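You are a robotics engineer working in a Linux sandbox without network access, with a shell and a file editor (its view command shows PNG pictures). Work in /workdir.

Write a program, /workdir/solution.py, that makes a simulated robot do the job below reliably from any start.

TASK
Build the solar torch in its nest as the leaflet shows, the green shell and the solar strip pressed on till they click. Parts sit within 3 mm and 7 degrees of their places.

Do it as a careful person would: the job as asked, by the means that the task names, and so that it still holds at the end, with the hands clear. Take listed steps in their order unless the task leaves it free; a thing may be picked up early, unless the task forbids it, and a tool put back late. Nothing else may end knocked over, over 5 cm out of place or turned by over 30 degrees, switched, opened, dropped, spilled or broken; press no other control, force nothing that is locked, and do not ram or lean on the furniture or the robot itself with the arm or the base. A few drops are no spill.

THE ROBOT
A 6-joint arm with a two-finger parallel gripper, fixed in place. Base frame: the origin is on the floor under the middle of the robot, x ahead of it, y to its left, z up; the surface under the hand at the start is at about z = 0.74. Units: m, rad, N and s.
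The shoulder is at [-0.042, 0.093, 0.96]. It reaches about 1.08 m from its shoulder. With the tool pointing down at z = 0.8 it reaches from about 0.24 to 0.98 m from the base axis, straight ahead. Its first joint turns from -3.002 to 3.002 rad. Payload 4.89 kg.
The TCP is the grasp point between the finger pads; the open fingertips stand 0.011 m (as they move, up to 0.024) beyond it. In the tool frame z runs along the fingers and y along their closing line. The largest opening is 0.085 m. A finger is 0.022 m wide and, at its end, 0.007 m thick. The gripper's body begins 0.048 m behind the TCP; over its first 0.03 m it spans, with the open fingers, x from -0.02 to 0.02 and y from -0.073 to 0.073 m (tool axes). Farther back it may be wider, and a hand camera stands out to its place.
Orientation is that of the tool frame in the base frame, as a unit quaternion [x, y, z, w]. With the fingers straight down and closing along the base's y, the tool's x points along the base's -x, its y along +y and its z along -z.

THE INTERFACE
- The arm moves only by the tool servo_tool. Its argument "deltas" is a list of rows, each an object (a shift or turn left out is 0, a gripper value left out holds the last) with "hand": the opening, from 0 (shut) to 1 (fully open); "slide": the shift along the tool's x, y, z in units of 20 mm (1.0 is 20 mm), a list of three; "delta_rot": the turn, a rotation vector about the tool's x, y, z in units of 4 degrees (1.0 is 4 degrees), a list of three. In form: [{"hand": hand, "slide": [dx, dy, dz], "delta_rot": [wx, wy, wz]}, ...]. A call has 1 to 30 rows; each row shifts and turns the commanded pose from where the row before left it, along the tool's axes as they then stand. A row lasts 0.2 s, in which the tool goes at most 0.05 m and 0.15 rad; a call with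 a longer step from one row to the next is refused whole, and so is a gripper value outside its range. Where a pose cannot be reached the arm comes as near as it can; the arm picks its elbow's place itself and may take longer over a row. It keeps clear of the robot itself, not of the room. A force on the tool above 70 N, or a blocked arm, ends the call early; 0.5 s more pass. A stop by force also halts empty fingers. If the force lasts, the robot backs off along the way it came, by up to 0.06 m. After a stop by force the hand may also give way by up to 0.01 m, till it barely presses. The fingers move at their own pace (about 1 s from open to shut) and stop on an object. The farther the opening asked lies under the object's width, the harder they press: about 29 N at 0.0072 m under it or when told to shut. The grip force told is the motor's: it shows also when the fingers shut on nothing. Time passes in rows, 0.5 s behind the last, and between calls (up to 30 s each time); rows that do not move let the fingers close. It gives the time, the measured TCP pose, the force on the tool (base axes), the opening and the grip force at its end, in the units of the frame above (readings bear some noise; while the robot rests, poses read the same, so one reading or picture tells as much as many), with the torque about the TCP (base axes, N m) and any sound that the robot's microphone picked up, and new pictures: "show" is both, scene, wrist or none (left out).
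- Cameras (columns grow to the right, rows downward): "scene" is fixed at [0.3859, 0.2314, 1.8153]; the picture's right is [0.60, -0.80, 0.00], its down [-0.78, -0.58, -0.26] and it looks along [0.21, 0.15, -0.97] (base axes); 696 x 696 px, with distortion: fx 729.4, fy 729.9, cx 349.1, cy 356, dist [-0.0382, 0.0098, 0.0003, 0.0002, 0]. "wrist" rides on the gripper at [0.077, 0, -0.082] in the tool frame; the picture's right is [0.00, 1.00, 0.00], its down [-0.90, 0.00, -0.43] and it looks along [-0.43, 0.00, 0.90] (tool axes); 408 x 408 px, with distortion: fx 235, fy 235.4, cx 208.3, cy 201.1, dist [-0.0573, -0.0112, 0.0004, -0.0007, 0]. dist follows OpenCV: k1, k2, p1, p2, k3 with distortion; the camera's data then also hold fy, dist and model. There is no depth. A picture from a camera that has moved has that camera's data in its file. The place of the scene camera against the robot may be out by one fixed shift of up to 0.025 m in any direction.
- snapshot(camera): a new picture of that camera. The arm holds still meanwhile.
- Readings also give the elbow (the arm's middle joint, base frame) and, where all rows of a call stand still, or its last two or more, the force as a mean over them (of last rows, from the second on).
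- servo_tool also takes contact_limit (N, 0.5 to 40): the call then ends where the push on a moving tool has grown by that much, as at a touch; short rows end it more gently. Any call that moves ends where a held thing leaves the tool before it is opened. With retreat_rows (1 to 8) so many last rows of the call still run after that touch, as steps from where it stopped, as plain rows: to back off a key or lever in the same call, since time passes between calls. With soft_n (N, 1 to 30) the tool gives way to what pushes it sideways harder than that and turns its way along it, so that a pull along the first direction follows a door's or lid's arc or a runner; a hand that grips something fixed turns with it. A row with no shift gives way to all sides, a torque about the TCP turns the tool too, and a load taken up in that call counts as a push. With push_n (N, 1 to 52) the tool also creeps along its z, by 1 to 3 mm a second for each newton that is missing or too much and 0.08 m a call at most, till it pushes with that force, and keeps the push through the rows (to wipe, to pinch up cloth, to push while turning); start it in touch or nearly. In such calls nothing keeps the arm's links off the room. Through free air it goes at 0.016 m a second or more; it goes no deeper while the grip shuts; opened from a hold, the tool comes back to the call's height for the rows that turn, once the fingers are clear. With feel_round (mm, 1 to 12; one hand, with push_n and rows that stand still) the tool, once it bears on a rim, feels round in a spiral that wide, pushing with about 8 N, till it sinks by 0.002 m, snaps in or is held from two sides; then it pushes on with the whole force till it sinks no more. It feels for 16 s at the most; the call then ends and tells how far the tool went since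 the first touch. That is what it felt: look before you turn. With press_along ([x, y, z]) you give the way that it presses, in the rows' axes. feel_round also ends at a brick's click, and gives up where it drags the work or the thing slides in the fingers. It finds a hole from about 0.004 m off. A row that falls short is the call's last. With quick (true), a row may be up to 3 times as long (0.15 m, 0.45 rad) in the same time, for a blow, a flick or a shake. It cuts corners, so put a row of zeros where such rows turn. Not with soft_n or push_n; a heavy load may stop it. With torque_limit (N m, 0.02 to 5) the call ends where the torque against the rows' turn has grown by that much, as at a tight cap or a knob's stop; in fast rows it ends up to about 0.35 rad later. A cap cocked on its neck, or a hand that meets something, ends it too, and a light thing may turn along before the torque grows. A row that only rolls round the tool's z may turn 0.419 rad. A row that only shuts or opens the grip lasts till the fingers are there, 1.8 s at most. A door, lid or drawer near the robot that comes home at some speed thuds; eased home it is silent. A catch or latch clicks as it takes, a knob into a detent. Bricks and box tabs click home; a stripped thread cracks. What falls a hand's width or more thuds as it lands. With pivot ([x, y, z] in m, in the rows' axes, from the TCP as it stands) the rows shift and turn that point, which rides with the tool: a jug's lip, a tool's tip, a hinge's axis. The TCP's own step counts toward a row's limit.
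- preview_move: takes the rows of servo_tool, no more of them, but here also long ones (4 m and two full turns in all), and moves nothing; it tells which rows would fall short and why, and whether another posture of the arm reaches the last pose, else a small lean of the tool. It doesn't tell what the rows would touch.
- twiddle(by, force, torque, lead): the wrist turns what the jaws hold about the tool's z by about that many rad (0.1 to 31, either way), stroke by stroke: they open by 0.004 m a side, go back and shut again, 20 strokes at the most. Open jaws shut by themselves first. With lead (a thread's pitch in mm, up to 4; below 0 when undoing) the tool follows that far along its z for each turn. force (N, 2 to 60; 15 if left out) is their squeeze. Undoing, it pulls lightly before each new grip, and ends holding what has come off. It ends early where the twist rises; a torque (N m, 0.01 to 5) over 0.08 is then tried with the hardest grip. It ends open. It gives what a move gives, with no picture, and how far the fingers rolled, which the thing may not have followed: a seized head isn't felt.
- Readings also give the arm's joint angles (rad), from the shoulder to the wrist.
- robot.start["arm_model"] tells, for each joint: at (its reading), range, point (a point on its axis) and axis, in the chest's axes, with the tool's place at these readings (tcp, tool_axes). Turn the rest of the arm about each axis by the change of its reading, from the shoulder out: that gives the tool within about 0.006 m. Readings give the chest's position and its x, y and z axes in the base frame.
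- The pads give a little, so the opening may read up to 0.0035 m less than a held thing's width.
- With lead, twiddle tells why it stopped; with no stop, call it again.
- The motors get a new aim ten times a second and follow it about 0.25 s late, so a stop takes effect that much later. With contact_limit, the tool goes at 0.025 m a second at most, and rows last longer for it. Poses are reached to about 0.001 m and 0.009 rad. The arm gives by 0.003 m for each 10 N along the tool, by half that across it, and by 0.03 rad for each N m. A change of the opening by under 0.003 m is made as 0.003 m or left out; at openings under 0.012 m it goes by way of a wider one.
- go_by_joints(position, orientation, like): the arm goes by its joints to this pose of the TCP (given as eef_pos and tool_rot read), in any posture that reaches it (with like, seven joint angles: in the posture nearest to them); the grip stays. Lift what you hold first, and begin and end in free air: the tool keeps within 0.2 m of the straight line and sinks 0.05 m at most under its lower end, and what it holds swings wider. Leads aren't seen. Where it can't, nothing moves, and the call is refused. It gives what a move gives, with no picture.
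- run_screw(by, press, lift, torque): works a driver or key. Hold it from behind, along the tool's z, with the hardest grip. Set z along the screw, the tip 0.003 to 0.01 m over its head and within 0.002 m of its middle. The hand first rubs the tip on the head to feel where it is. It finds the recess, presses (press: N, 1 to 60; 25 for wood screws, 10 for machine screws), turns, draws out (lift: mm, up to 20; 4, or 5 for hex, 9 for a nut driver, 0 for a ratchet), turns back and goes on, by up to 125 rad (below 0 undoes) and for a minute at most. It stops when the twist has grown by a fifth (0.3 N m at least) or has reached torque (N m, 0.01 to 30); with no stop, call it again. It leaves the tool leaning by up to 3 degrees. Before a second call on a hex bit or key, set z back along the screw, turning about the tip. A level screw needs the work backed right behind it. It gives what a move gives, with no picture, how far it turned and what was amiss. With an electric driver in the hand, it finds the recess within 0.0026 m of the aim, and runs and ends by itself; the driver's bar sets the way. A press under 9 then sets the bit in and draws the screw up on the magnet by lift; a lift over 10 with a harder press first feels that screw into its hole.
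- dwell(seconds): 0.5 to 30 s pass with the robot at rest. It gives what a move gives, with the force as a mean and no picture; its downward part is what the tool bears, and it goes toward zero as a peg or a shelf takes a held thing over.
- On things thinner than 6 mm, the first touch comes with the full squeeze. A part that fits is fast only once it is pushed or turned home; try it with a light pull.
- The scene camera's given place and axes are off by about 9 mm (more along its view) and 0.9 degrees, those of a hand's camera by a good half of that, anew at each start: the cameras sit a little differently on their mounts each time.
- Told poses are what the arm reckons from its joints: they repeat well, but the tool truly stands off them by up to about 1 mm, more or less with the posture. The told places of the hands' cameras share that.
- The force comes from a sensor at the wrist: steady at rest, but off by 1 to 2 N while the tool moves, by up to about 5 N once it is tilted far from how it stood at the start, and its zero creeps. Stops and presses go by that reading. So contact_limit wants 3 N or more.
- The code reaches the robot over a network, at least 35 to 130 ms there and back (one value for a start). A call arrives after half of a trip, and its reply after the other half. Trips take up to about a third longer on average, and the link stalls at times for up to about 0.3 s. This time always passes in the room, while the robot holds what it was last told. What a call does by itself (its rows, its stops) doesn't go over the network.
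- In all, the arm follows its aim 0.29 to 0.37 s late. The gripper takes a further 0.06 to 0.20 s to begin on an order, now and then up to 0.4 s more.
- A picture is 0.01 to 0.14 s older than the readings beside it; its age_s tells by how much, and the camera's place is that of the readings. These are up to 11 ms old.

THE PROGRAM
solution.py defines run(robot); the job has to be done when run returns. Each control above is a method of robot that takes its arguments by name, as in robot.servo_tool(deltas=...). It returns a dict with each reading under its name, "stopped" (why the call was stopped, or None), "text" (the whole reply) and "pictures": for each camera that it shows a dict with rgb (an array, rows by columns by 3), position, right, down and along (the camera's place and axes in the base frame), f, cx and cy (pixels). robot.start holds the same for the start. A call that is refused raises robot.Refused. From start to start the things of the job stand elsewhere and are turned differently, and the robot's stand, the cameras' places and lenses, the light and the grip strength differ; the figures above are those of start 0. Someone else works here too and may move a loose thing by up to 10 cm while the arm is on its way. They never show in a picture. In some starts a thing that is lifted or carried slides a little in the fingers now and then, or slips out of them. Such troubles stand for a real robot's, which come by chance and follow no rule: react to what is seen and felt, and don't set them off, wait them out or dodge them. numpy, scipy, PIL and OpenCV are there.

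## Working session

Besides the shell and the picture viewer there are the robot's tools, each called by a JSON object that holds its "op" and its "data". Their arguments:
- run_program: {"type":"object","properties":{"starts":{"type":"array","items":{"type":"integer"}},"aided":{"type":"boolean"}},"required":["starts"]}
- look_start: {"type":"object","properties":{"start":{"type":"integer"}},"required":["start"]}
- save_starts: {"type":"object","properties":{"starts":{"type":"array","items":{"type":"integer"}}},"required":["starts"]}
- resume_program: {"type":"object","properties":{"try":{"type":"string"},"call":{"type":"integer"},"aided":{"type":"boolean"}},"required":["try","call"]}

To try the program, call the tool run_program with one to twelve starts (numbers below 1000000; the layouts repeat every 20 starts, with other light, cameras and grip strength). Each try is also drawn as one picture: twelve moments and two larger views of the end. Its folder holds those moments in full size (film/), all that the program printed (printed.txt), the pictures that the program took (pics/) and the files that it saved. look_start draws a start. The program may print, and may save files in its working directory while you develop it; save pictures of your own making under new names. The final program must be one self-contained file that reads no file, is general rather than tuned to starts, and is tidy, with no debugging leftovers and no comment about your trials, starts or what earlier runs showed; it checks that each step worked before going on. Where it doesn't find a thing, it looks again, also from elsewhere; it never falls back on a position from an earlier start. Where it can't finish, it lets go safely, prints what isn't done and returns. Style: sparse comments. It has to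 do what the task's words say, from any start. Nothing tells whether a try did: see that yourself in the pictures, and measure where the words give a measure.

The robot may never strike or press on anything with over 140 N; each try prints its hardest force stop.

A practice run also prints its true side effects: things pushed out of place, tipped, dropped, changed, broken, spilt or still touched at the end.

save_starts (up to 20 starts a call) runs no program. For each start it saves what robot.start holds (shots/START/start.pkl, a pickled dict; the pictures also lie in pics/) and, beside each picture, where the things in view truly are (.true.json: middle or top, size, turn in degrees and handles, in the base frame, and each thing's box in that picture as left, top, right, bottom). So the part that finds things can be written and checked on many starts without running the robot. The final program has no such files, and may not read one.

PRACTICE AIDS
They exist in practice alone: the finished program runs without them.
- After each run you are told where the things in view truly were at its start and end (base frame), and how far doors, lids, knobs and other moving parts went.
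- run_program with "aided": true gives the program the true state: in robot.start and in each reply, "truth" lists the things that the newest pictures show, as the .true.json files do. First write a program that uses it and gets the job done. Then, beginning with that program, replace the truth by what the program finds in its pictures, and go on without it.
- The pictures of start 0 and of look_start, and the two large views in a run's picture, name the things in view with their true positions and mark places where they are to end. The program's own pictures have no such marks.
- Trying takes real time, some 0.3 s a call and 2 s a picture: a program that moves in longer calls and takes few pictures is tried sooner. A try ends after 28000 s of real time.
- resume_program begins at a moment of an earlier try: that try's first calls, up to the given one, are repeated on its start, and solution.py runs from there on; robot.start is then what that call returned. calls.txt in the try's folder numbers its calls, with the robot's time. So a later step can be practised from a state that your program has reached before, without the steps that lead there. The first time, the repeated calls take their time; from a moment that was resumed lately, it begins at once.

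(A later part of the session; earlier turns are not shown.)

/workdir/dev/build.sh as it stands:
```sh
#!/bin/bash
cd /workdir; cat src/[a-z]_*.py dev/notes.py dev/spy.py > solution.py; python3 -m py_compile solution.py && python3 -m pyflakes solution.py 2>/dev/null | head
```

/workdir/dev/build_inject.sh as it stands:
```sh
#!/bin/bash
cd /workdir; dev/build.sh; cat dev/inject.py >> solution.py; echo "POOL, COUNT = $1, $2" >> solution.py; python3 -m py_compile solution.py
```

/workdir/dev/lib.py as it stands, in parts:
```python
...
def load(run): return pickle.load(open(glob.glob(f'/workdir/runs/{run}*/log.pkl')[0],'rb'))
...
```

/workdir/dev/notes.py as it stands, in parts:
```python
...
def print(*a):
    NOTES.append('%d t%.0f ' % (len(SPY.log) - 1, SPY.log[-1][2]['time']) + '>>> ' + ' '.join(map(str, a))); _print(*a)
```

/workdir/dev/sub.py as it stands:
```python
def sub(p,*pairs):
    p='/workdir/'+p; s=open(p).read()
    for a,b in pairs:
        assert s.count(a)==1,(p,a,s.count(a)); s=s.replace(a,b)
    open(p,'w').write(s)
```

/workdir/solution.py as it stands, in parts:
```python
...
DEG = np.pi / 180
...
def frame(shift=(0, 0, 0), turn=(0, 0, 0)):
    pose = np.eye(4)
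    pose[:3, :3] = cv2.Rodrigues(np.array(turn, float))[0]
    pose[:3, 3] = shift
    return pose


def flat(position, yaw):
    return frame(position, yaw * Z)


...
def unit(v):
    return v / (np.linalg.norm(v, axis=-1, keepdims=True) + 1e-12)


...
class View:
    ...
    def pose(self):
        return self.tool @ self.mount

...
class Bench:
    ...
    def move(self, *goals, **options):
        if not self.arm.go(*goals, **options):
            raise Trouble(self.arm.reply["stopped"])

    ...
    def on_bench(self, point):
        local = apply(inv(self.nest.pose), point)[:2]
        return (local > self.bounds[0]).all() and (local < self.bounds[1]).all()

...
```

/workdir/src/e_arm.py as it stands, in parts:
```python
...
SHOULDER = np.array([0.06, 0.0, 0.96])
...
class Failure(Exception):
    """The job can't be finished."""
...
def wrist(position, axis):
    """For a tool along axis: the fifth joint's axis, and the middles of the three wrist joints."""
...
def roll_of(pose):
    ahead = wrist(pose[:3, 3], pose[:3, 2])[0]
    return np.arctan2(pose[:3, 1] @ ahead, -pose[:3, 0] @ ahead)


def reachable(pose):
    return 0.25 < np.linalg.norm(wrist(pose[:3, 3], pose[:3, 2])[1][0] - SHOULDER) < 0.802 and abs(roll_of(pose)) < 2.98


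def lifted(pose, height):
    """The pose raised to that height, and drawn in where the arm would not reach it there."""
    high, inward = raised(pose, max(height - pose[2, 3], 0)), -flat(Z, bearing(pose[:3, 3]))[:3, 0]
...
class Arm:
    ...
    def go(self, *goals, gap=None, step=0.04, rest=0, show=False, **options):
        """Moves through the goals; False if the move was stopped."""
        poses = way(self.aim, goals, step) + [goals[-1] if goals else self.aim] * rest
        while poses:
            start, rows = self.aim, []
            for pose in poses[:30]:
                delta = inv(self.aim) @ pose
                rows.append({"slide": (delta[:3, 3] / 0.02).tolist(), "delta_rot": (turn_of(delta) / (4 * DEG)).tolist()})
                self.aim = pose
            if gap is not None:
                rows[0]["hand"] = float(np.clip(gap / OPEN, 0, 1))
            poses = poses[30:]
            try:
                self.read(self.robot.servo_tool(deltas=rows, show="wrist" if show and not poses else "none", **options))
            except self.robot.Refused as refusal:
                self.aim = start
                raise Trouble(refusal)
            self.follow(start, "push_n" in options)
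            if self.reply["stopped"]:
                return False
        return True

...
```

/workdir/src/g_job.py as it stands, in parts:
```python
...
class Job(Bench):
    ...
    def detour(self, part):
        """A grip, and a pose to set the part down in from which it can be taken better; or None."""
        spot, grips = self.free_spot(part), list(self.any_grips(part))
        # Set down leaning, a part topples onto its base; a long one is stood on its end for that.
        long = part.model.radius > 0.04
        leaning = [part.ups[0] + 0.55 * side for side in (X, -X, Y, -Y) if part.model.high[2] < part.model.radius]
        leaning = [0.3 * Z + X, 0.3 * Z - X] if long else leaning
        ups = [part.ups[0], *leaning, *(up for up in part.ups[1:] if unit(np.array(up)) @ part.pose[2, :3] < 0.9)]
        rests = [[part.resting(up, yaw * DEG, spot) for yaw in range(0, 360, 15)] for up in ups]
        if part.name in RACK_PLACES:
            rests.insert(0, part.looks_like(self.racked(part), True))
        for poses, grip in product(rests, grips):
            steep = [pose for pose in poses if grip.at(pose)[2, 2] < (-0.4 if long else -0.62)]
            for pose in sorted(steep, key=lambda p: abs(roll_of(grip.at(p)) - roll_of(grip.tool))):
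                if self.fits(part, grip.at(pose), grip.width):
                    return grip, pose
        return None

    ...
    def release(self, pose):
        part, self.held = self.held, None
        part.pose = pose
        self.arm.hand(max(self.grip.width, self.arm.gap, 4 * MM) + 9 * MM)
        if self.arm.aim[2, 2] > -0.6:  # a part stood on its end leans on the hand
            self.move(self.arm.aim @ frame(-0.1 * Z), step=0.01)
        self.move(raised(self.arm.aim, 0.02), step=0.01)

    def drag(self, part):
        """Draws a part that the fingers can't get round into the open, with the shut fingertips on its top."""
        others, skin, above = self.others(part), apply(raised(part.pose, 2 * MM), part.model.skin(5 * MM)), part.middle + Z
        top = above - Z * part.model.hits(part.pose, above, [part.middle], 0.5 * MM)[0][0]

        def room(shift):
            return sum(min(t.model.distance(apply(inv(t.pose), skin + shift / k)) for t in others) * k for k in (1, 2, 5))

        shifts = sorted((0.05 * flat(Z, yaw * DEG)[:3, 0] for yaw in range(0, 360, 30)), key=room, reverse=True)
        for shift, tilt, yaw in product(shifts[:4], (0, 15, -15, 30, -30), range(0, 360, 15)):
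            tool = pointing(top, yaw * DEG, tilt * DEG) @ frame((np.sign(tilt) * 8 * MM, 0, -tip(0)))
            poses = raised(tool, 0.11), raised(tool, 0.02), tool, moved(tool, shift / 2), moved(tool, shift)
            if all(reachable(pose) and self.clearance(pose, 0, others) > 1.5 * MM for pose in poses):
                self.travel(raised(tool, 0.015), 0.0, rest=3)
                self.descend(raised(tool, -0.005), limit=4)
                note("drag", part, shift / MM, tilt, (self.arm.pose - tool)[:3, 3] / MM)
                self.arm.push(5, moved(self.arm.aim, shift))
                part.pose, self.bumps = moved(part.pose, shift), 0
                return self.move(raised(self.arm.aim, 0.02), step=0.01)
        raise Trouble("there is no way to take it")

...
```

```bash
cd /workdir; grep -n -A22 "def detour" runs/020_start53/solution.py; sed -n '/solar strip/,$p' runs/020_start53/notes.txt | grep -v "^[0-9]* t[0-9]* find" | tail -32 | cut -c1-170; echo; tail -30 runs/020_start61/notes.txt | cut -c1-170
```

```text
1376:    def detour(self, part):
1377-        """A grip, and a pose to set the part down in from which it can be taken better; or None."""
1378-        spot, grips = self.free_spot(part), list(self.any_grips(part))
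1379-        leaning = [part.ups[0] + 0.55 * side for side in (X, -X, Y, -Y) if part.model.high[2] < part.model.radius < 0.04]
1380-        leaning += [0.3 * Z + side for side in (X, -X) if part is self.strip]
1381-        ups = [part.ups[0], *leaning, *(up for up in part.ups[1:] if unit(np.array(up)) @ part.pose[2, :3] < 0.9)]
1382-        rests = [[part.resting(up, yaw * DEG, spot) for yaw in range(0, 360, 15)] for up in ups]
1383-        if part.name in RACK_PLACES:
1384-            rests.insert(0, part.looks_like(self.racked(part), True))
1385-        for poses, grip in product(rests, grips):
1386-            steep = [pose for pose in poses if grip.at(pose)[2, 2] < (-0.4 if part is self.strip else -0.62)]
1387-            for pose in sorted(steep, key=lambda p: abs(roll_of(grip.at(p)) - roll_of(grip.tool))):
1388-                if self.fits(part, grip.at(pose), grip.width):
1389-                    return grip, pose
1390-        return None
1391-
1392-    # ---- handling
1393-
1394-    def check_hold(self):
1395-        if not self.grip.suits(self.arm.gap):
1396-            raise Trouble("it left the fingers")
1397-
1398-    def descend(self, *tools, limit=5):
197 t529 locate solar strip [[0.796 0.355] [0.796 0.586]]
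197 t529 truth solar strip err [0.334 0.729 0.484] yaw -0 tilt 162/162
197 t529 off seat solar strip [173.51 -31.03 -40.23] [174.12 1.21 27.89]
197 t529 detour solar strip [-0.5 -0.00 -0.87] 0.025 [0.96 0.00 0.287]
199 t558 hover solar strip 0.767 0.766 [0.261 -0.17 0.065]
201 t562 gripped solar strip 24.80 [0.286 -0.00 0.288] 39.00
203 t568 in hand solar strip 0.89 0.89
203 t568 slid [-0.00 0.001 0.391] [-0.00 0.028 0.002]
203 t568 truth solar strip err [0.044 -1.04 -0.43] yaw 1 tilt 73/73
205 t571 down solar strip [0 0] 1.04 -2.50 [-0.59 0.044 -1.03] True
210 t584 locate solar strip [[0.95 0.623] [0.08 0.377] [0.066 0.292]]
210 t584 truth solar strip err [-0.49 -0.73 0.651] yaw -0 tilt 0/0
210 t584 off seat solar strip [96.89 -191.22 -45.03] [-3.13 -0.34 -15.02]
212 t591 hover solar strip 0.91 0.94 [0.068 -0.19 0.003]
214 t595 gripped solar strip 24.80 [1.12 -0.00 -0.00] 39.00
215 t597 >>> solar strip: stopped in row 2: the held thing left the tool; the commanded pose is now the measured one
220 t609 locate solar strip [[0.92 0.637] [0.084 0.429] [0.061 0.344]]
220 t609 truth solar strip err [-0.48 -1.27 0.93] yaw -0 tilt 0/0
220 t609 off seat solar strip [96.02 -191.68 -44.72] [-3.16 -0.24 -14.78]
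222 t616 hover solar strip 0.89 0.94 [-0.16 0.038 -0.00]
224 t620 gripped solar strip 25.30 [-0.38 0.00 -0.12] 39.00
226 t624 in hand solar strip 0.87 0.87
226 t624 slid [-0.00 -0.00 0.96] [0. -0.17 -0.00]
226 t624 truth solar strip err [0.388 0.711 0.217] yaw 180 tilt 3/3
228 t626 down solar strip [0 0] 1.07 0.638 [-0.32 0.6 -1.04] False
233 t638 torch [0.583 0.666] [0.461 0.333 0.218] [3.00 -0.01 -0.71]
233 t638 locate solar strip [[0.82 0.61]]
233 t638 truth solar strip err [0.781 0.706 -0.10] yaw 180 tilt 3/3
233 t638 off seat solar strip [0.681 -0.45 0.00] [0.008 1.13 0.555]
236 t646 touch -0.59 1.36
237 t648 push 23 [-0.32 -1.66 2.40] [snap]
240 t654 >>> The torch is built.

271 t783 truth solar strip err [-0.42 -0.24 -4.80] yaw -179 tilt 180/160
271 t783 off seat solar strip [272.28 17.25 -55.43] [-176.17 17.44 0.654]
274 t798 drag solar strip [43.30 25.00 0.00] 0 [0.063 -0.37 4.10]
279 t812 locate solar strip [[0.401 0.758] [0.403 0.491] [0.079 0.407]]
279 t812 truth solar strip err [-0.66 0.584 -4.81] yaw -179 tilt 180/161
279 t812 off seat solar strip [272.36 17.81 -55.40] [-176.25 16.89 0.392]
282 t826 drag solar strip [25.00 43.30 0.00] 0 [0.21 0.078 3.81]
287 t839 locate solar strip [[0.367 0.735] [0.366 0.473] [0.071 0.311]]
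287 t839 truth solar strip err [-0.34 0.149 -3.45] yaw 180 tilt 180/161
287 t839 off seat solar strip [272.12 18.27 -55.02] [-176.01 19.14 0.576]
287 t839 detour solar strip [0.381 -0.59 -0.70] 0.025 [0.96 0.00 0.287]
289 t851 hover solar strip 0.424 0.413 [0.92 -0.45 -0.00]
291 t855 gripped solar strip 24.60 [1.61 -0.00 -1.41] 30.00
293 t862 >>> solar strip: stopped in row 28: the held thing left the tool; the commanded pose is now the measured one
298 t876 locate solar strip [[0.86 0.697] [0.044 0.406] [0.034 0.381]]
298 t876 truth solar strip err [0.089 0.202 0.274] yaw -0 tilt 0/0
298 t876 off seat solar strip [77.14 -153.15 -64.23] [3.03 0.247 -2.42]
300 t882 hover solar strip 0.83 0.84 [0.001 0.344 -0.01]
302 t886 gripped solar strip 25.00 [0.045 0.00 0.52] 39.00
304 t890 in hand solar strip 0.723 0.723
304 t890 slid [-0.03 0.001 0.96] [0. -1.11 0.003]
304 t890 truth solar strip err [0.256 -0.39 -1.26] yaw -180 tilt 3/3
306 t892 down solar strip [0 0] 0.075 -0.24 [0.168 0.224 -0.08] False
311 t903 torch [0.284 0.638] [-0.57 0.695 -0.15] [-3.00 -0.00 -0.24]
311 t903 locate solar strip [[0.87 0.622]]
311 t903 truth solar strip err [0.056 0.107 -0.58] yaw 179 tilt 3/3
311 t903 off seat solar strip [0.285 -0.60 0.00] [0. -0.09 -0.20]
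314 t912 touch -0.89 -0.14
315 t914 push 23 [0.001 -1.06 2.54] [snap]
318 t919 >>> The torch is built.
```

```bash
cd /workdir; cat dev/t_plan.py; python3 - <<'E'
import pickle, numpy as np, glob
# joint ranges met so far
for run in ('017','018','019','020','023','024'):
    J=[]
    for f in glob.glob(f'runs/{run}_*/log.pkl'):
        for n,k,r in pickle.load(open(f,'rb')):
            key=[x for x in r if 'joint' in x]
            if key: J.append(r[key[0]])
    J=np.array(J); print(run, len(J), J.min(0).round(2), J.max(0).round(2))
E
```

```text
import sys,lib; from lib import *
L=spy('015',5); S=states('015',5); rng=np.random.default_rng(int(sys.argv[1]))
for name in sys.argv[2:]:
    st=[s for s in S if s['part']==name and s['tag']=='inspect'][0]
    for up in make_parts()[[p.name for p in make_parts()].index(name)].ups:
        j=job_at(L,st); p=j.by[name]; t0=time.time()
        p.pose=p.resting(up,rng.uniform(0,6.3),apply(j.nest.pose,(rng.uniform(-.1,.15),-.1,0))); txt=[]
        for k in range(5):
            g=j.direct_grip(p,p.pose)
            if g: txt.append('direct(tilt %.0f)'%np.degrees(np.arccos(-g.tool[2,2]))); break
            plan=j.detour(p)
            if not plan: txt.append('none'); break
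            g,p.pose=plan
            txt.append('w%.0f tilt %.0f>%.0f up%s z%.0f'%(g.width/MM,np.degrees(np.arccos(-g.tool[2,2])),np.degrees(np.arccos(-g.at(p.pose)[2,2])),p.pose[2,:3].round(1),(p.foot[2]-j.top)/MM))
            if p.foot[2]<j.top+.002: u=max(p.ups,key=lambda u:unit(np.array(u))@p.pose[2,:3]); p.pose=p.resting(u,yaw_of(p.pose),p.foot) if unit(np.array(u))@p.pose[2,:3]<.99 else p.pose
        print(name,np.round(up,2),' | '.join(txt),'%.0fs'%(time.time()-t0),flush=True)
017 2244 [-1.07 -0.25  0.    0.41  0.94  0.79 -2.96] [1.63 1.44 0.   2.4  3.59 2.36 2.92]
018 2137 [-1.06 -0.22  0.    0.43  0.93  0.74 -2.96] [1.63 1.46 0.   2.49 3.63 2.17 2.92]
019 2126 [-1.24 -0.42  0.    0.02  0.94  0.68 -2.94] [1.68 1.27 0.   2.52 4.   2.35 2.93]
020 2606 [-1.18 -0.24  0.    0.41  0.94  0.55 -2.96] [1.64 1.46 0.   2.51 3.95 2.56 2.94]
023 254 [-1.57 -0.21  0.    1.28  1.44  1.1  -2.72] [-0.42  0.86  0.    2.48  3.88  2.59  0.87]
024 77 [-1.29 -0.05  0.    1.28  1.44  1.25 -1.12] [-0.37  0.98  0.    2.5   3.85  3.01  2.2 ]
```

```bash
cd /workdir; python3 - <<'E'
import pickle, numpy as np, glob, re, collections
C=collections.Counter()
for f in sorted(glob.glob('runs/0[12]*/log.pkl')):
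    try: L=pickle.load(open(f,'rb'))
    except Exception as e: continue
    for n,k,r in L:
        if r.get('stopped'): C[(f[5:8],re.sub(r'[\d.]+','#',str(r['stopped']))[:150])]+=1
D=collections.defaultdict(list)
for (run,t),c in C.items(): D[t].append((run,c))
for t,v in D.items(): print(t,v)
E
cat runs/024_start63/notes.txt | cut -c1-200 | head -50
```

```text
stopped in row #: the force on the tool changed by as much as was asked; the commanded pose now lies on the row's line, as far along as the tool got [('011', 12), ('015', 43), ('016', 29), ('017', 80), ('018', 53), ('019', 61), ('020', 79), ('023', 23), ('024', 2)]
stopped in row #: the held thing left the tool; the commanded pose is now the measured one [('011', 2), ('015', 3), ('016', 1), ('017', 2), ('018', 3), ('019', 1), ('020', 6)]
INJECT lower shell left the tool [('019', 3), ('020', 4)]
INJECT lamp cup left the tool [('019', 3), ('020', 6)]
INJECT pin block left the tool [('019', 6), ('020', 4)]
INJECT battery left the tool [('019', 2), ('020', 2)]
INJECT solar strip left the tool [('019', 2), ('020', 5)]
INJECT switch left the tool [('019', 3), ('020', 3)]
INJECT lens left the tool [('019', 3), ('020', 3)]
INJECT green shell left the tool [('020', 3)]
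stopped in row #: the force on the tool passed its limit at # N (the readings are from after the stop); the commanded pose is now the measured one [('024', 7)]
stopped in row #: the arm was blocked (arm near the robot's body); the commanded pose is now the measured one [('024', 1)]
stopped in row #: the arm was blocked (forearm on something outside); the commanded pose is now the measured one [('024', 2)]
2 t524 locate green shell [[0.677 0.634] [0.277 0.629] [0.267 0.664]]
2 t524 truth green shell err [0.568 -0.38 0.094] yaw -0 tilt 176/176
2 t524 off seat green shell [-155.78 59.43 -48.01] [159.47 81.63 3.14]
2 t524 detour green shell [-0.49 0.366 -0.78] 0.042 [0.96 0.00 0.287]
4 t535 hover green shell 0.572 0.688 [-0.51 0.008 -0.04]
6 t540 gripped green shell 36.90 [-0.31 0.00 -0.12] 56.00
9 t550 in hand green shell 0.168 0.168
9 t550 truth green shell err [-0.15 -0.58 0.796] yaw 1 tilt 73/73
11 t553 down green shell [0 0] 0.90 -2.50 [-0.85 0.293 -0.30] True
16 t562 >>> green shell: stopped in row 2: the force on the tool passed its limit at 267 N (the readings are from after the stop); the commanded pose is now the measured one
19 t567 >>> green shell: stopped in row 3: the force on the tool passed its limit at 119 N (the readings are from after the stop); the commanded pose is now the measured one
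22 t572 >>> green shell: stopped in row 1: the force on the tool passed its limit at 139 N (the readings are from after the stop); the commanded pose is now the measured one
25 t575 >>> green shell: stopped in row 3: the force on the tool passed its limit at 98 N (the readings are from after the stop); the commanded pose is now the measured one
28 t578 >>> green shell: stopped in row 2: the force on the tool passed its limit at 91 N (the readings are from after the stop); the commanded pose is now the measured one
32 t583 >>> green shell: row 1 steps farther than a row can; nothing moved
35 t587 >>> green shell: row 1 steps farther than a row can; nothing moved
38 t592 >>> green shell: row 1 steps farther than a row can; nothing moved
41 t596 >>> green shell: row 1 steps farther than a row can; nothing moved
44 t600 >>> green shell: row 1 steps farther than a row can; nothing moved
47 t604 >>> green shell: row 1 steps farther than a row can; nothing moved
50 t608 >>> green shell: row 1 steps farther than a row can; nothing moved
53 t612 >>> green shell: row 1 steps farther than a row can; nothing moved
56 t624 locate green shell [[0.623 0.637] [0.411 0.663] [0.255 0.646]]
56 t624 truth green shell err [-0.31 -0.22 -0.19] yaw -1 tilt 175/176
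56 t624 off seat green shell [36.76 -222.42 -31.64] [174.49 -21.58 8.06]
56 t624 detour green shell [0.156 0.596 -0.78] 0.042 [0.96 0.00 0.287]
58 t636 hover green shell 0.616 0.657 [-0.53 -0.05 -0.07]
60 t641 gripped green shell 36.90 [-0.03 0.00 0.23] 56.00
62 t649 in hand green shell 0.188 0.189
62 t649 truth green shell err [0.234 0.2 -0.10] yaw 1 tilt 73/74
64 t652 down green shell [0 0] 0.371 -2.50 [-0.25 -0.85 -0.32] True
69 t661 >>> green shell: stopped in row 2: the force on the tool passed its limit at 417 N (the readings are from after the stop); the commanded pose is now the measured one
72 t666 >>> green shell: stopped in row 2: the arm was blocked (forearm on something outside); the commanded pose is now the measured one
74 t668 >>> green shell: row 1 steps farther than a row can; nothing moved
74 t668 >>> no success with the green shell
```

```bash
cd /workdir; grep -n -A3 "def fits" runs/020_start53/solution.py; cat dev/sub.py; cp -r src /tmp/src_024; python3 - <<'E'
import sys; sys.path.insert(0,'dev')
from sub import sub
sub('src/e_arm.py',
('''def reachable(pose):
    return 0.25 < np.linalg.norm(wrist(pose[:3, 3], pose[:3, 2])[1][0] - SHOULDER) < 0.802 and abs(roll_of(pose)) < 2.98
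''','''def reachable(pose):
    """Whether the pose is in reach, with the last joint short of its stop and the wrist far from its singularity."""
    first, second, _ = wrist(pose[:3, 3], pose[:3, 2])[1]
    return (0.25 < np.linalg.norm(first - SHOULDER) < 0.802 and abs(roll_of(pose)) < 2.98
            and abs(unit(second - first) @ pose[:3, 2]) < 0.8)
'''),
('''            if self.reply["stopped"]:
                return False
''','''            if any(word in str(self.reply["stopped"]) for word in ("passed its limit", "blocked")):
                raise Failure("the arm ran into something")
            if self.reply["stopped"]:
                return False
'''))
sub('src/g_job.py',
('''        # Set down leaning, a part topples onto its base; a long one is stood on its end for that.
        long = part.model.radius > 0.04
        leaning = [part.ups[0] + 0.55 * side for side in (X, -X, Y, -Y) if part.model.high[2] < part.model.radius]
        leaning = [0.3 * Z + X, 0.3 * Z - X] if long else leaning
''','''        # Set down leaning, a squat part topples onto its base; the strip is stood on its end for that.
        leaning = [part.ups[0] + 0.55 * side for side in (X, -X, Y, -Y) if part.model.high[2] < part.model.radius < 0.04]
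        leaning += [0.3 * Z + side for side in (X, -X) if part is self.strip]
'''),
('(-0.4 if long else -0.62)','(-0.4 if part is self.strip else -0.62)'),
('''        if self.arm.aim[2, 2] > -0.6:  # a part stood on its end leans on the hand
            self.move(self.arm.aim @ frame(-0.1 * Z), step=0.01)
''',''),
('''        shifts = sorted((0.05 * flat(Z, yaw * DEG)[:3, 0] for yaw in range(0, 360, 30)), key=room, reverse=True)
''','''        shifts = [0.05 * flat(Z, yaw * DEG)[:3, 0] for yaw in range(0, 360, 30)]
        shifts = sorted((shift for shift in shifts if self.on_bench(top + 3 * shift)), key=room, reverse=True)
'''))
E
dev/build.sh; cd dev; timeout 560 python3 t_plan.py 1 "pin block" battery "circuit board" switch "lamp cup" lens "green shell" "solar strip"
```

```text
1320:    def fits(self, part, tool, width):
1321-        """The widest opening with which the hand can come down to that pose, or None."""
1322-        if not (reachable(tool) and reachable(raised(tool, 0.11)) and tool[2, 2] < -0.4 and abs(tool[2, 1]) < 0.4):
1323-            return None
def sub(p,*pairs):
    p='/workdir/'+p; s=open(p).read()
    for a,b in pairs:
        assert s.count(a)==1,(p,a,s.count(a)); s=s.replace(a,b)
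    open(p,'w').write(s)
pin block [0. 0. 1.] direct(tilt 0) 0s
pin block [-1. -0. -0.] w26 tilt 45>45 up[0. 0. 1.] z-0 | direct(tilt 0) 2s
pin block [0. 1. 0.] w19 tilt 45>47 up[0. 0. 1.] z-0 | direct(tilt 0) 1s
pin block [-0. -1. -0.] w19 tilt 45>47 up[0. 0. 1.] z-0 | direct(tilt 0) 1s
pin block [1. 0. 0.] w26 tilt 45>45 up[0. 0. 1.] z-0 | direct(tilt 0) 2s
pin block [-0. -0. -1.] w26 tilt 45>45 up[-1.  0.  0.] z-0 | w26 tilt 45>45 up[0. 0. 1.] z-0 | direct(tilt 0) 3s
pin block [ 1.    0.   -0.78] w26 tilt 0>38 up[1. 0. 0.] z-0 | w26 tilt 45>45 up[0. 0. 1.] z-0 | direct(tilt 0) 3s
battery [0. 0. 1.] direct(tilt 0) 0s
battery [0. 1. 0.] w45 tilt 45>45 up[0. 0. 1.] z-0 | direct(tilt 0) 2s
battery [-0. -1. -0.] w45 tilt 45>45 up[0. 0. 1.] z-0 | direct(tilt 0) 2s
battery [-0. -0. -1.] w45 tilt 45>45 up[0. 1. 0.] z-0 | w45 tilt 45>45 up[0. 0. 1.] z-0 | direct(tilt 0) 3s
battery [1. 0. 0.] w26 tilt 45>45 up[0. 0. 1.] z-0 | direct(tilt 0) 2s
battery [-1. -0. -0.] w26 tilt 45>45 up[0. 0. 1.] z-0 | direct(tilt 0) 2s
circuit board [0. 0. 1.] direct(tilt 0) 0s
circuit board [ 1.   0.  -0.5] w26 tilt 38>50 up[0.5 0.  0.9] z-0 | direct(tilt 0) 2s
circuit board [-1.   0.  -0.5] w26 tilt 15>48 up[ 0.  0. -1.] z-0 | w26 tilt 15>48 up[ 0.9  0.  -0.4] z-0 | w26 tilt 38>50 up[0.5 0.  0.9] z-0 | direct(tilt 0) 6s
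circuit board [ 0.   -1.   -0.55] w27 tilt 45>45 up[ 0.  -0.5  0.9] z-0 | direct(tilt 0) 1s
circuit board [-0. -0. -1.] w26 tilt 15>48 up[ 0.9  0.  -0.4] z-0 | w26 tilt 38>50 up[0.5 0.  0.9] z-0 | direct(tilt 0) 4s
circuit board [ 0.    1.   -0.65] w27 tilt 15>42 up[ 0.  0. -1.] z-0 | w26 tilt 15>48 up[ 0.9  0.  -0.4] z-0 | w26 tilt 38>50 up[0.5 0.  0.9] z-0 | direct(tilt 0) 6s
switch [0. 0. 1.] direct(tilt 0) 0s
switch [0. 1. 0.] w14 tilt 45>45 up[0. 0. 1.] z-0 | direct(tilt 0) 4s
switch [1. 0. 0.] none 5s
switch [-0. -0. -1.] w12 tilt 45>45 up[1. 0. 0.] z-0 | w12 tilt 45>45 up[0. 0. 1.] z-0 | direct(tilt 0) 8s
lamp cup [0.57 0.   1.  ] direct(tilt 30) 0s
lamp cup [-1. -0. -0.] w16 tilt 45>45 up[ 0. -0.  1.] z8 | direct(tilt 0) 23s
lamp cup [1. 0. 0.] w45 tilt 45>45 up[ 0. -0.  1.] z8 | direct(tilt 0) 13s
lens [1. 0. 0.] w45 tilt 45>45 up[ 0. -0.  1.] z7 | direct(tilt 0) 12s
green shell [0. 0. 1.] direct(tilt 0) 0s
green shell [ 0.08  0.   -1.  ] none 5s
solar strip [0. 0. 1.] direct(tilt 0) 0s
solar strip [-0. -0. -1.] w25 tilt 45>62 up[1.  0.  0.3] z-0 | direct(tilt 0) 6s
```

```bash
cd /workdir; dev/build_inject.sh '["lower shell","pin block","battery","circuit board","switch","lamp cup","lens","green shell","solar strip"]' 3; tail -3 solution.py
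```

```text
def run(robot):
    _plan(robot); _run2(robot)
POOL, COUNT = ["lower shell","pin block","battery","circuit board","switch","lamp cup","lens","green shell","solar strip"], 3
```

{"op": "run_program", "data": {"starts": [64,65,66,67,68,69,70,71,72,73,74,75], "aided": true}}

```text
start 64: the program ran to its end; ended at 625 s after 221 calls; force stops 0; side effects: none; picture: runs/025_start64/film.png
truly, at the start (base frame, m): lower shell middle [0.419, 0.311, 0.75], turned -70.0 degrees; charging pin block middle [0.837, 0.241, 0.751], turned 138.0 degrees; torch battery middle [0.719, 0.372, 0.751], turned 109.0 degrees; circuit board middle [0.861, 0.166, 0.747], turned 73.0 degrees; switch block middle [0.603, 0.218, 0.75], turned -23.0 degrees; lamp cup middle [0.849, 0.067, 0.771], turned -135.0 degrees; round lens middle [0.805, 0.112, 0.771], turned -45.0 degrees; upper shell middle [0.541, 0.531, 0.754], turned -61.0 degrees; solar strip middle [0.918, -0.001, 0.76], turned -45.0 degrees
truly, at the end (base frame, m): upper shell middle [0.706, 0.267, 0.794], turned -45.0 degrees; solar strip middle [0.698, 0.276, 0.798], turned -45.0 degrees; leaflet middle [0.977, 0.389, 0.873], turned -43.0 degrees
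lower shell: INJECT lower shell left the tool
pin block: INJECT pin block left the tool
lamp cup: INJECT lamp cup left the tool
The torch is built.

start 65: the program ran to its end; ended at 891 s after 284 calls; force stops 0; side effects: none; picture: runs/025_start65/film.png
truly, at the start (base frame, m): lower shell middle [0.329, 0.386, 0.75], turned -40.0 degrees; charging pin block middle [0.616, 0.169, 0.751], turned 100.0 degrees; torch battery middle [0.813, 0.196, 0.751], turned 46.0 degrees; circuit board middle [0.685, -0.041, 0.747], turned -136.0 degrees; switch block middle [0.452, 0.379, 0.75], turned 103.0 degrees; lamp cup middle [0.743, 0.103, 0.771], turned -135.0 degrees; round lens middle [0.699, 0.147, 0.771], turned -45.0 degrees; upper shell middle [0.493, 0.519, 0.754], turned -68.0 degrees; solar strip middle [0.811, 0.038, 0.76], turned -40.0 degrees
truly, at the end (base frame, m): lower shell middle [0.6, 0.302, 0.767], turned -45.0 degrees; charging pin block middle [0.551, 0.351, 0.778], turned -45.0 degrees; torch battery middle [0.577, 0.326, 0.778], turned -45.0 degrees; circuit board middle [0.605, 0.298, 0.784], turned -45.0 degrees; switch block middle [0.622, 0.279, 0.777], turned 135.0 degrees; lamp cup middle [0.643, 0.26, 0.779], turned -149.0 degrees; round lens middle [0.655, 0.247, 0.779], turned -88.0 degrees; upper shell middle [0.524, 0.575, 0.749], turned -55.0 degrees; solar strip middle [0.811, 0.038, 0.76], turned -40.0 degrees
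pin block: INJECT pin block left the tool
green shell: INJECT green shell left the tool
green shell: stopped in row 7: the held thing left the tool; the commanded pose is now the measured one
Stopped: no success with the green shell.
Not fitted: green shell, solar strip

start 66: the program ran to its end; ended at 677 s after 132 calls; force stops 0; side effects: none; picture: runs/025_start66/film.png
truly, at the start (base frame, m): lower shell middle [0.493, 0.413, 0.75], turned -26.0 degrees; charging pin block middle [0.931, 0.147, 0.751], turned 132.0 degrees; torch battery middle [0.678, -0.078, 0.751], turned 45.0 degrees; circuit board middle [1.036, 0.073, 0.747], turned -54.0 degrees; switch block middle [0.533, 0.224, 0.75], turned 136.0 degrees; lamp cup middle [0.814, 0.032, 0.771], turned -135.0 degrees; round lens middle [0.769, 0.077, 0.771], turned -45.0 degrees; upper shell middle [0.787, 0.24, 0.754], turned 140.0 degrees; solar strip middle [0.885, -0.04, 0.76], turned -44.0 degrees
truly, at the end (base frame, m): lower shell middle [0.67, 0.232, 0.767], turned -45.0 degrees; charging pin block middle [0.76, 0.228, 0.754], turned -133.0 degrees; torch battery middle [0.678, -0.078, 0.751], turned 45.0 degrees; circuit board middle [1.036, 0.073, 0.747], turned -54.0 degrees; switch block middle [0.533, 0.224, 0.75], turned 136.0 degrees; lamp cup middle [0.814, 0.032, 0.771], turned -135.0 degrees; round lens middle [0.769, 0.077, 0.771], turned -45.0 degrees; upper shell middle [0.789, 0.243, 0.754], turned 138.0 degrees; solar strip middle [0.885, -0.04, 0.76], turned -44.0 degrees; leaflet middle [0.865, 0.436, 0.873], turned -46.0 degrees
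pin block: INJECT pin block left the tool
pin block: something is in the fingers' way
Stopped: the pin block was not found.
Not fitted: pin block, battery, circuit board, switch, lamp cup, lens, green shell, solar strip

start 67: the program ran to its end; ended at 579 s after 206 calls; force stops 0; side effects: none; picture: runs/025_start67/film.png
truly, at the start (base frame, m): lower shell middle [0.105, 0.532, 0.75], turned -19.0 degrees; charging pin block middle [0.498, 0.432, 0.751], turned 134.0 degrees; torch battery middle [0.538, 0.701, 0.751], turned 104.0 degrees; circuit board middle [0.432, 0.72, 0.747], turned -179.0 degrees; switch block middle [0.157, 0.649, 0.75], turned 139.0 degrees; lamp cup middle [0.503, 0.548, 0.771], turned -90.0 degrees; round lens middle [0.44, 0.548, 0.771], turned 0.0 degrees; upper shell middle [-0.102, 0.62, 0.754], turned -87.0 degrees; solar strip middle [0.6, 0.548, 0.76], turned 0.0 degrees
truly, at the end (base frame, m): lower shell middle [0.261, 0.589, 0.767], turned 0.0 degrees; round lens middle [0.338, 0.588, 0.779], turned 60.0 degrees; upper shell middle [0.261, 0.588, 0.794], turned 0.0 degrees; solar strip middle [0.249, 0.588, 0.798], turned 0.0 degrees; leaflet middle [0.236, 0.885, 0.873], turned 0.0 degrees
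circuit board: INJECT circuit board left the tool
switch: the fingers did not close on it
lamp cup: INJECT lamp cup left the tool
lens: INJECT lens left the tool
The torch is built.

start 68: the program ran to its end; ended at 791 s after 196 calls; force stops 0; side effects: none; picture: runs/025_start68/film.png
truly, at the start (base frame, m): lower shell middle [0.453, 0.362, 0.75], turned -69.0 degrees; charging pin block middle [0.649, 0.409, 0.751], turned -91.0 degrees; torch battery middle [0.996, 0.231, 0.751], turned 6.0 degrees; circuit board middle [0.943, -0.056, 0.747], turned 124.0 degrees; switch block middle [0.727, 0.168, 0.75], turned 10.0 degrees; lamp cup middle [0.779, 0.067, 0.771], turned -135.0 degrees; round lens middle [0.734, 0.112, 0.771], turned -45.0 degrees; upper shell middle [0.52, 0.478, 0.754], turned -36.0 degrees; solar strip middle [0.847, -0.001, 0.76], turned -45.0 degrees
truly, at the end (base frame, m): lower shell middle [0.635, 0.267, 0.767], turned -45.0 degrees; charging pin block middle [0.585, 0.316, 0.778], turned -46.0 degrees; torch battery middle [0.611, 0.29, 0.778], turned -45.0 degrees; circuit board middle [0.639, 0.262, 0.784], turned -45.0 degrees; switch block middle [0.679, 0.22, 0.766], turned -37.0 degrees; lamp cup middle [0.779, 0.067, 0.771], turned -135.0 degrees; round lens middle [0.734, 0.112, 0.771], turned -45.0 degrees; upper shell middle [0.52, 0.478, 0.754], turned -36.0 degrees; solar strip middle [0.847, -0.001, 0.76], turned -45.0 degrees; leaflet middle [0.846, 0.46, 0.873], turned -47.0 degrees
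circuit board: INJECT circuit board left the tool
switch: INJECT switch left the tool
Stopped: the switch was not found.
Not fitted: switch, lamp cup, lens, green shell, solar strip

start 69: the program ran to its end; ended at 581 s after 205 calls; force stops 0; side effects: none; picture: runs/025_start69/film.png
truly, at the start (base frame, m): lower shell middle [0.449, 0.372, 0.75], turned -56.0 degrees; charging pin block middle [0.81, 0.24, 0.751], turned 105.0 degrees; torch battery middle [0.614, -0.074, 0.751], turned -107.0 degrees; circuit board middle [0.55, 0.152, 0.747], turned -55.0 degrees; switch block middle [0.689, 0.424, 0.75], turned 170.0 degrees; lamp cup middle [0.743, 0.103, 0.771], turned -135.0 degrees; round lens middle [0.699, 0.147, 0.771], turned -45.0 degrees; upper shell middle [0.397, 0.646, 0.754], turned -72.0 degrees; solar strip middle [0.808, 0.03, 0.76], turned -45.0 degrees; leaflet middle [0.787, 0.525, 0.873], turned -43.0 degrees
truly, at the end (base frame, m): lower shell middle [0.599, 0.302, 0.767], turned -45.0 degrees; round lens middle [0.655, 0.247, 0.779], turned -82.0 degrees; upper shell middle [0.6, 0.303, 0.794], turned -45.0 degrees; solar strip middle [0.592, 0.311, 0.798], turned -45.0 degrees; leaflet middle [0.787, 0.525, 0.873], turned -43.0 degrees
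pin block: INJECT pin block left the tool
switch: INJECT switch left the tool
green shell: INJECT green shell left the tool
The torch is built.

start 70: the program ran to its end; ended at 689 s after 250 calls; force stops 0; side effects: none; picture: runs/025_start70/film.png
truly, at the start (base frame, m): lower shell middle [0.515, 0.247, 0.75], turned -33.0 degrees; charging pin block middle [0.917, 0.084, 0.751], turned -47.0 degrees; torch battery middle [0.823, 0.122, 0.751], turned 160.0 degrees; circuit board middle [0.77, 0.24, 0.747], turned -28.0 degrees; switch block middle [0.631, 0.12, 0.75], turned 63.0 degrees; lamp cup middle [0.814, 0.032, 0.771], turned -135.0 degrees; round lens middle [0.769, 0.077, 0.771], turned -45.0 degrees; upper shell middle [0.649, 0.381, 0.754], turned 127.0 degrees; solar strip middle [0.879, -0.034, 0.76], turned -42.0 degrees
truly, at the end (base frame, m): upper shell middle [0.671, 0.232, 0.794], turned -45.0 degrees; solar strip middle [0.663, 0.24, 0.798], turned -45.0 degrees; leaflet middle [0.845, 0.469, 0.873], turned -47.0 degrees
pin block: INJECT pin block left the tool
circuit board: INJECT circuit board left the tool
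solar strip: INJECT solar strip left the tool
The torch is built.

start 71: the program ran to its end; ended at 567 s after 200 calls; force stops 0; side effects: none; picture: runs/025_start71/film.png
truly, at the start (base frame, m): lower shell middle [0.45, 0.548, 0.75], turned -51.0 degrees; charging pin block middle [0.99, 0.118, 0.751], turned 139.0 degrees; torch battery middle [0.6, 0.255, 0.751], turned -6.0 degrees; circuit board middle [0.785, -0.009, 0.747], turned 77.0 degrees; switch block middle [0.434, 0.456, 0.75], turned 119.0 degrees; lamp cup middle [0.779, 0.138, 0.771], turned -135.0 degrees; round lens middle [0.734, 0.182, 0.771], turned -45.0 degrees; upper shell middle [0.513, 0.705, 0.754], turned -32.0 degrees; solar strip middle [0.85, 0.065, 0.76], turned -41.0 degrees
truly, at the end (base frame, m): lower shell middle [0.634, 0.338, 0.767], turned -45.0 degrees; round lens middle [0.69, 0.283, 0.779], turned -113.0 degrees; upper shell middle [0.635, 0.339, 0.794], turned -45.0 degrees; solar strip middle [0.627, 0.347, 0.798], turned -45.0 degrees; leaflet middle [0.749, 0.465, 0.873], turned -44.0 degrees
lower shell: INJECT lower shell left the tool
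pin block: INJECT pin block left the tool
green shell: INJECT green shell left the tool
The torch is built.

start 72: the program ran to its end; ended at 1433 s after 274 calls; force stops 0; side effects: none; picture: runs/025_start72/film.png
truly, at the start (base frame, m): lower shell middle [0.35, 0.441, 0.75], turned -16.0 degrees; charging pin block middle [0.726, -0.058, 0.751], turned -40.0 degrees; torch battery middle [0.56, 0.167, 0.751], turned -38.0 degrees; circuit board middle [0.898, -0.025, 0.747], turned -80.0 degrees; switch block middle [0.65, 0.385, 0.75], turned 18.0 degrees; lamp cup middle [0.743, 0.103, 0.771], turned -135.0 degrees; round lens middle [0.699, 0.147, 0.771], turned -45.0 degrees; upper shell middle [0.446, 0.606, 0.754], turned -119.0 degrees; solar strip middle [0.812, 0.034, 0.76], turned -45.0 degrees
truly, at the end (base frame, m): lower shell middle [0.6, 0.302, 0.767], turned -44.0 degrees; charging pin block middle [0.551, 0.351, 0.778], turned -44.0 degrees; torch battery middle [0.577, 0.326, 0.778], turned -44.0 degrees; circuit board middle [0.605, 0.297, 0.784], turned -48.0 degrees; switch block middle [0.612, 0.332, 0.755], turned 178.0 degrees; lamp cup middle [0.743, 0.103, 0.771], turned -135.0 degrees; round lens middle [0.699, 0.147, 0.771], turned -45.0 degrees; upper shell middle [0.446, 0.606, 0.754], turned -119.0 degrees; solar strip middle [0.812, 0.034, 0.76], turned -45.0 degrees; leaflet middle [0.823, 0.476, 0.873], turned -46.0 degrees
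pin block: INJECT pin block left the tool
battery: the fingers did not close on it
circuit board: INJECT circuit board left the tool
switch: INJECT switch left the tool
Stopped: the switch was not found.
Not fitted: switch, lamp cup, lens, green shell, solar strip

start 73: the program ran to its end; ended at 529 s after 190 calls; force stops 0; side effects: none; picture: runs/025_start73/film.png
truly, at the start (base frame, m): lower shell middle [0.013, 0.549, 0.75], turned -2.0 degrees; charging pin block middle [0.126, 0.669, 0.751], turned 14.0 degrees; torch battery middle [0.463, 0.403, 0.751], turned 67.0 degrees; circuit board middle [0.14, 0.38, 0.747], turned -105.0 degrees; switch block middle [0.167, 0.659, 0.75], turned 103.0 degrees; lamp cup middle [0.453, 0.498, 0.771], turned -90.0 degrees; round lens middle [0.39, 0.498, 0.771], turned 0.0 degrees; upper shell middle [-0.111, 0.687, 0.754], turned -122.0 degrees; solar strip middle [0.55, 0.498, 0.76], turned 0.0 degrees
truly, at the end (base frame, m): lower shell middle [0.211, 0.537, 0.767], turned 0.0 degrees; upper shell middle [0.211, 0.539, 0.794], turned -1.0 degrees; solar strip middle [0.199, 0.539, 0.798], turned -1.0 degrees; leaflet middle [0.228, 0.819, 0.873], turned 1.0 degrees
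pin block: INJECT pin block left the tool
switch: INJECT switch left the tool
lamp cup: INJECT lamp cup left the tool
The torch is built.

start 74: the program ran to its end; ended at 1272 s after 299 calls; force stops 0; side effects: none; picture: runs/025_start74/film.png
truly, at the start (base frame, m): lower shell middle [0.085, 0.465, 0.75], turned 12.0 degrees; charging pin block middle [0.477, 0.651, 0.751], turned 140.0 degrees; torch battery middle [0.582, 0.819, 0.751], turned -113.0 degrees; circuit board middle [0.675, 0.618, 0.747], turned -14.0 degrees; switch block middle [0.254, 0.663, 0.75], turned 177.0 degrees; lamp cup middle [0.503, 0.548, 0.771], turned -90.0 degrees; round lens middle [0.44, 0.548, 0.771], turned 0.0 degrees; upper shell middle [-0.044, 0.603, 0.754], turned -27.0 degrees; solar strip middle [0.6, 0.548, 0.76], turned 0.0 degrees
truly, at the end (base frame, m): lower shell middle [0.26, 0.588, 0.767], turned 0.0 degrees; upper shell middle [0.26, 0.59, 0.794], turned 0.0 degrees; solar strip middle [0.337, 0.51, 0.752], turned 23.0 degrees; leaflet middle [0.271, 0.854, 0.873], turned 4.0 degrees
battery: INJECT battery left the tool
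circuit board: INJECT circuit board left the tool
switch: the fingers did not close on it
solar strip: INJECT solar strip left the tool
solar strip: the fingers did not close on it
Stopped: the solar strip was not found.
Not fitted: solar strip

start 75: the program ran to its end; ended at 1426 s after 327 calls; force stops 0; side effects: none; picture: runs/025_start75/film.png
truly, at the start (base frame, m): lower shell middle [0.503, -0.023, 0.75], turned -104.0 degrees; charging pin block middle [0.718, -0.652, 0.751], turned -144.0 degrees; torch battery middle [0.614, -0.702, 0.751], turned -6.0 degrees; circuit board middle [0.451, -0.457, 0.747], turned 14.0 degrees; switch block middle [0.711, -0.223, 0.75], turned -4.0 degrees; lamp cup middle [0.548, -0.553, 0.771], turned 180.0 degrees; round lens middle [0.548, -0.49, 0.771], turned -90.0 degrees; upper shell middle [0.617, 0.026, 0.754], turned -78.0 degrees; solar strip middle [0.548, -0.648, 0.76], turned -95.0 degrees; leaflet middle [0.872, -0.239, 0.873], turned -88.0 degrees
truly, at the end (base frame, m): lower shell middle [0.587, -0.31, 0.767], turned -90.0 degrees; charging pin block middle [0.587, -0.241, 0.778], turned -90.0 degrees; torch battery middle [0.587, -0.276, 0.778], turned -90.0 degrees; circuit board middle [0.587, -0.316, 0.784], turned -90.0 degrees; switch block middle [0.586, -0.342, 0.777], turned -90.0 degrees; lamp cup middle [0.586, -0.374, 0.779], turned -84.0 degrees; round lens middle [0.586, -0.388, 0.787], turned -89.0 degrees; upper shell middle [0.617, 0.026, 0.754], turned -78.0 degrees; solar strip middle [0.548, -0.648, 0.76], turned -95.0 degrees; leaflet middle [0.872, -0.239, 0.873], turned -88.0 degrees
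lamp cup: INJECT lamp cup left the tool
lens: there is no way to take it
lens: there is no way to take it
lens: there is no way to take it
lens: there is no way to take it
lens: there is no way to take it
lens: there is no way to take it
lens: there is no way to take it
lens: there is no way to take it
lens: there is no way to take it
lens: there is no way to take it
lens: there is no way to take it
lens: there is no way to take it
lens: there is no way to take it
lens: there is no way to take it
lens: there is no way to take it
lens: there is no way to take it
lens: the fingers did not close on it
Stopped: no success with the lens.
Not fitted: lens, green shell, solar strip
```

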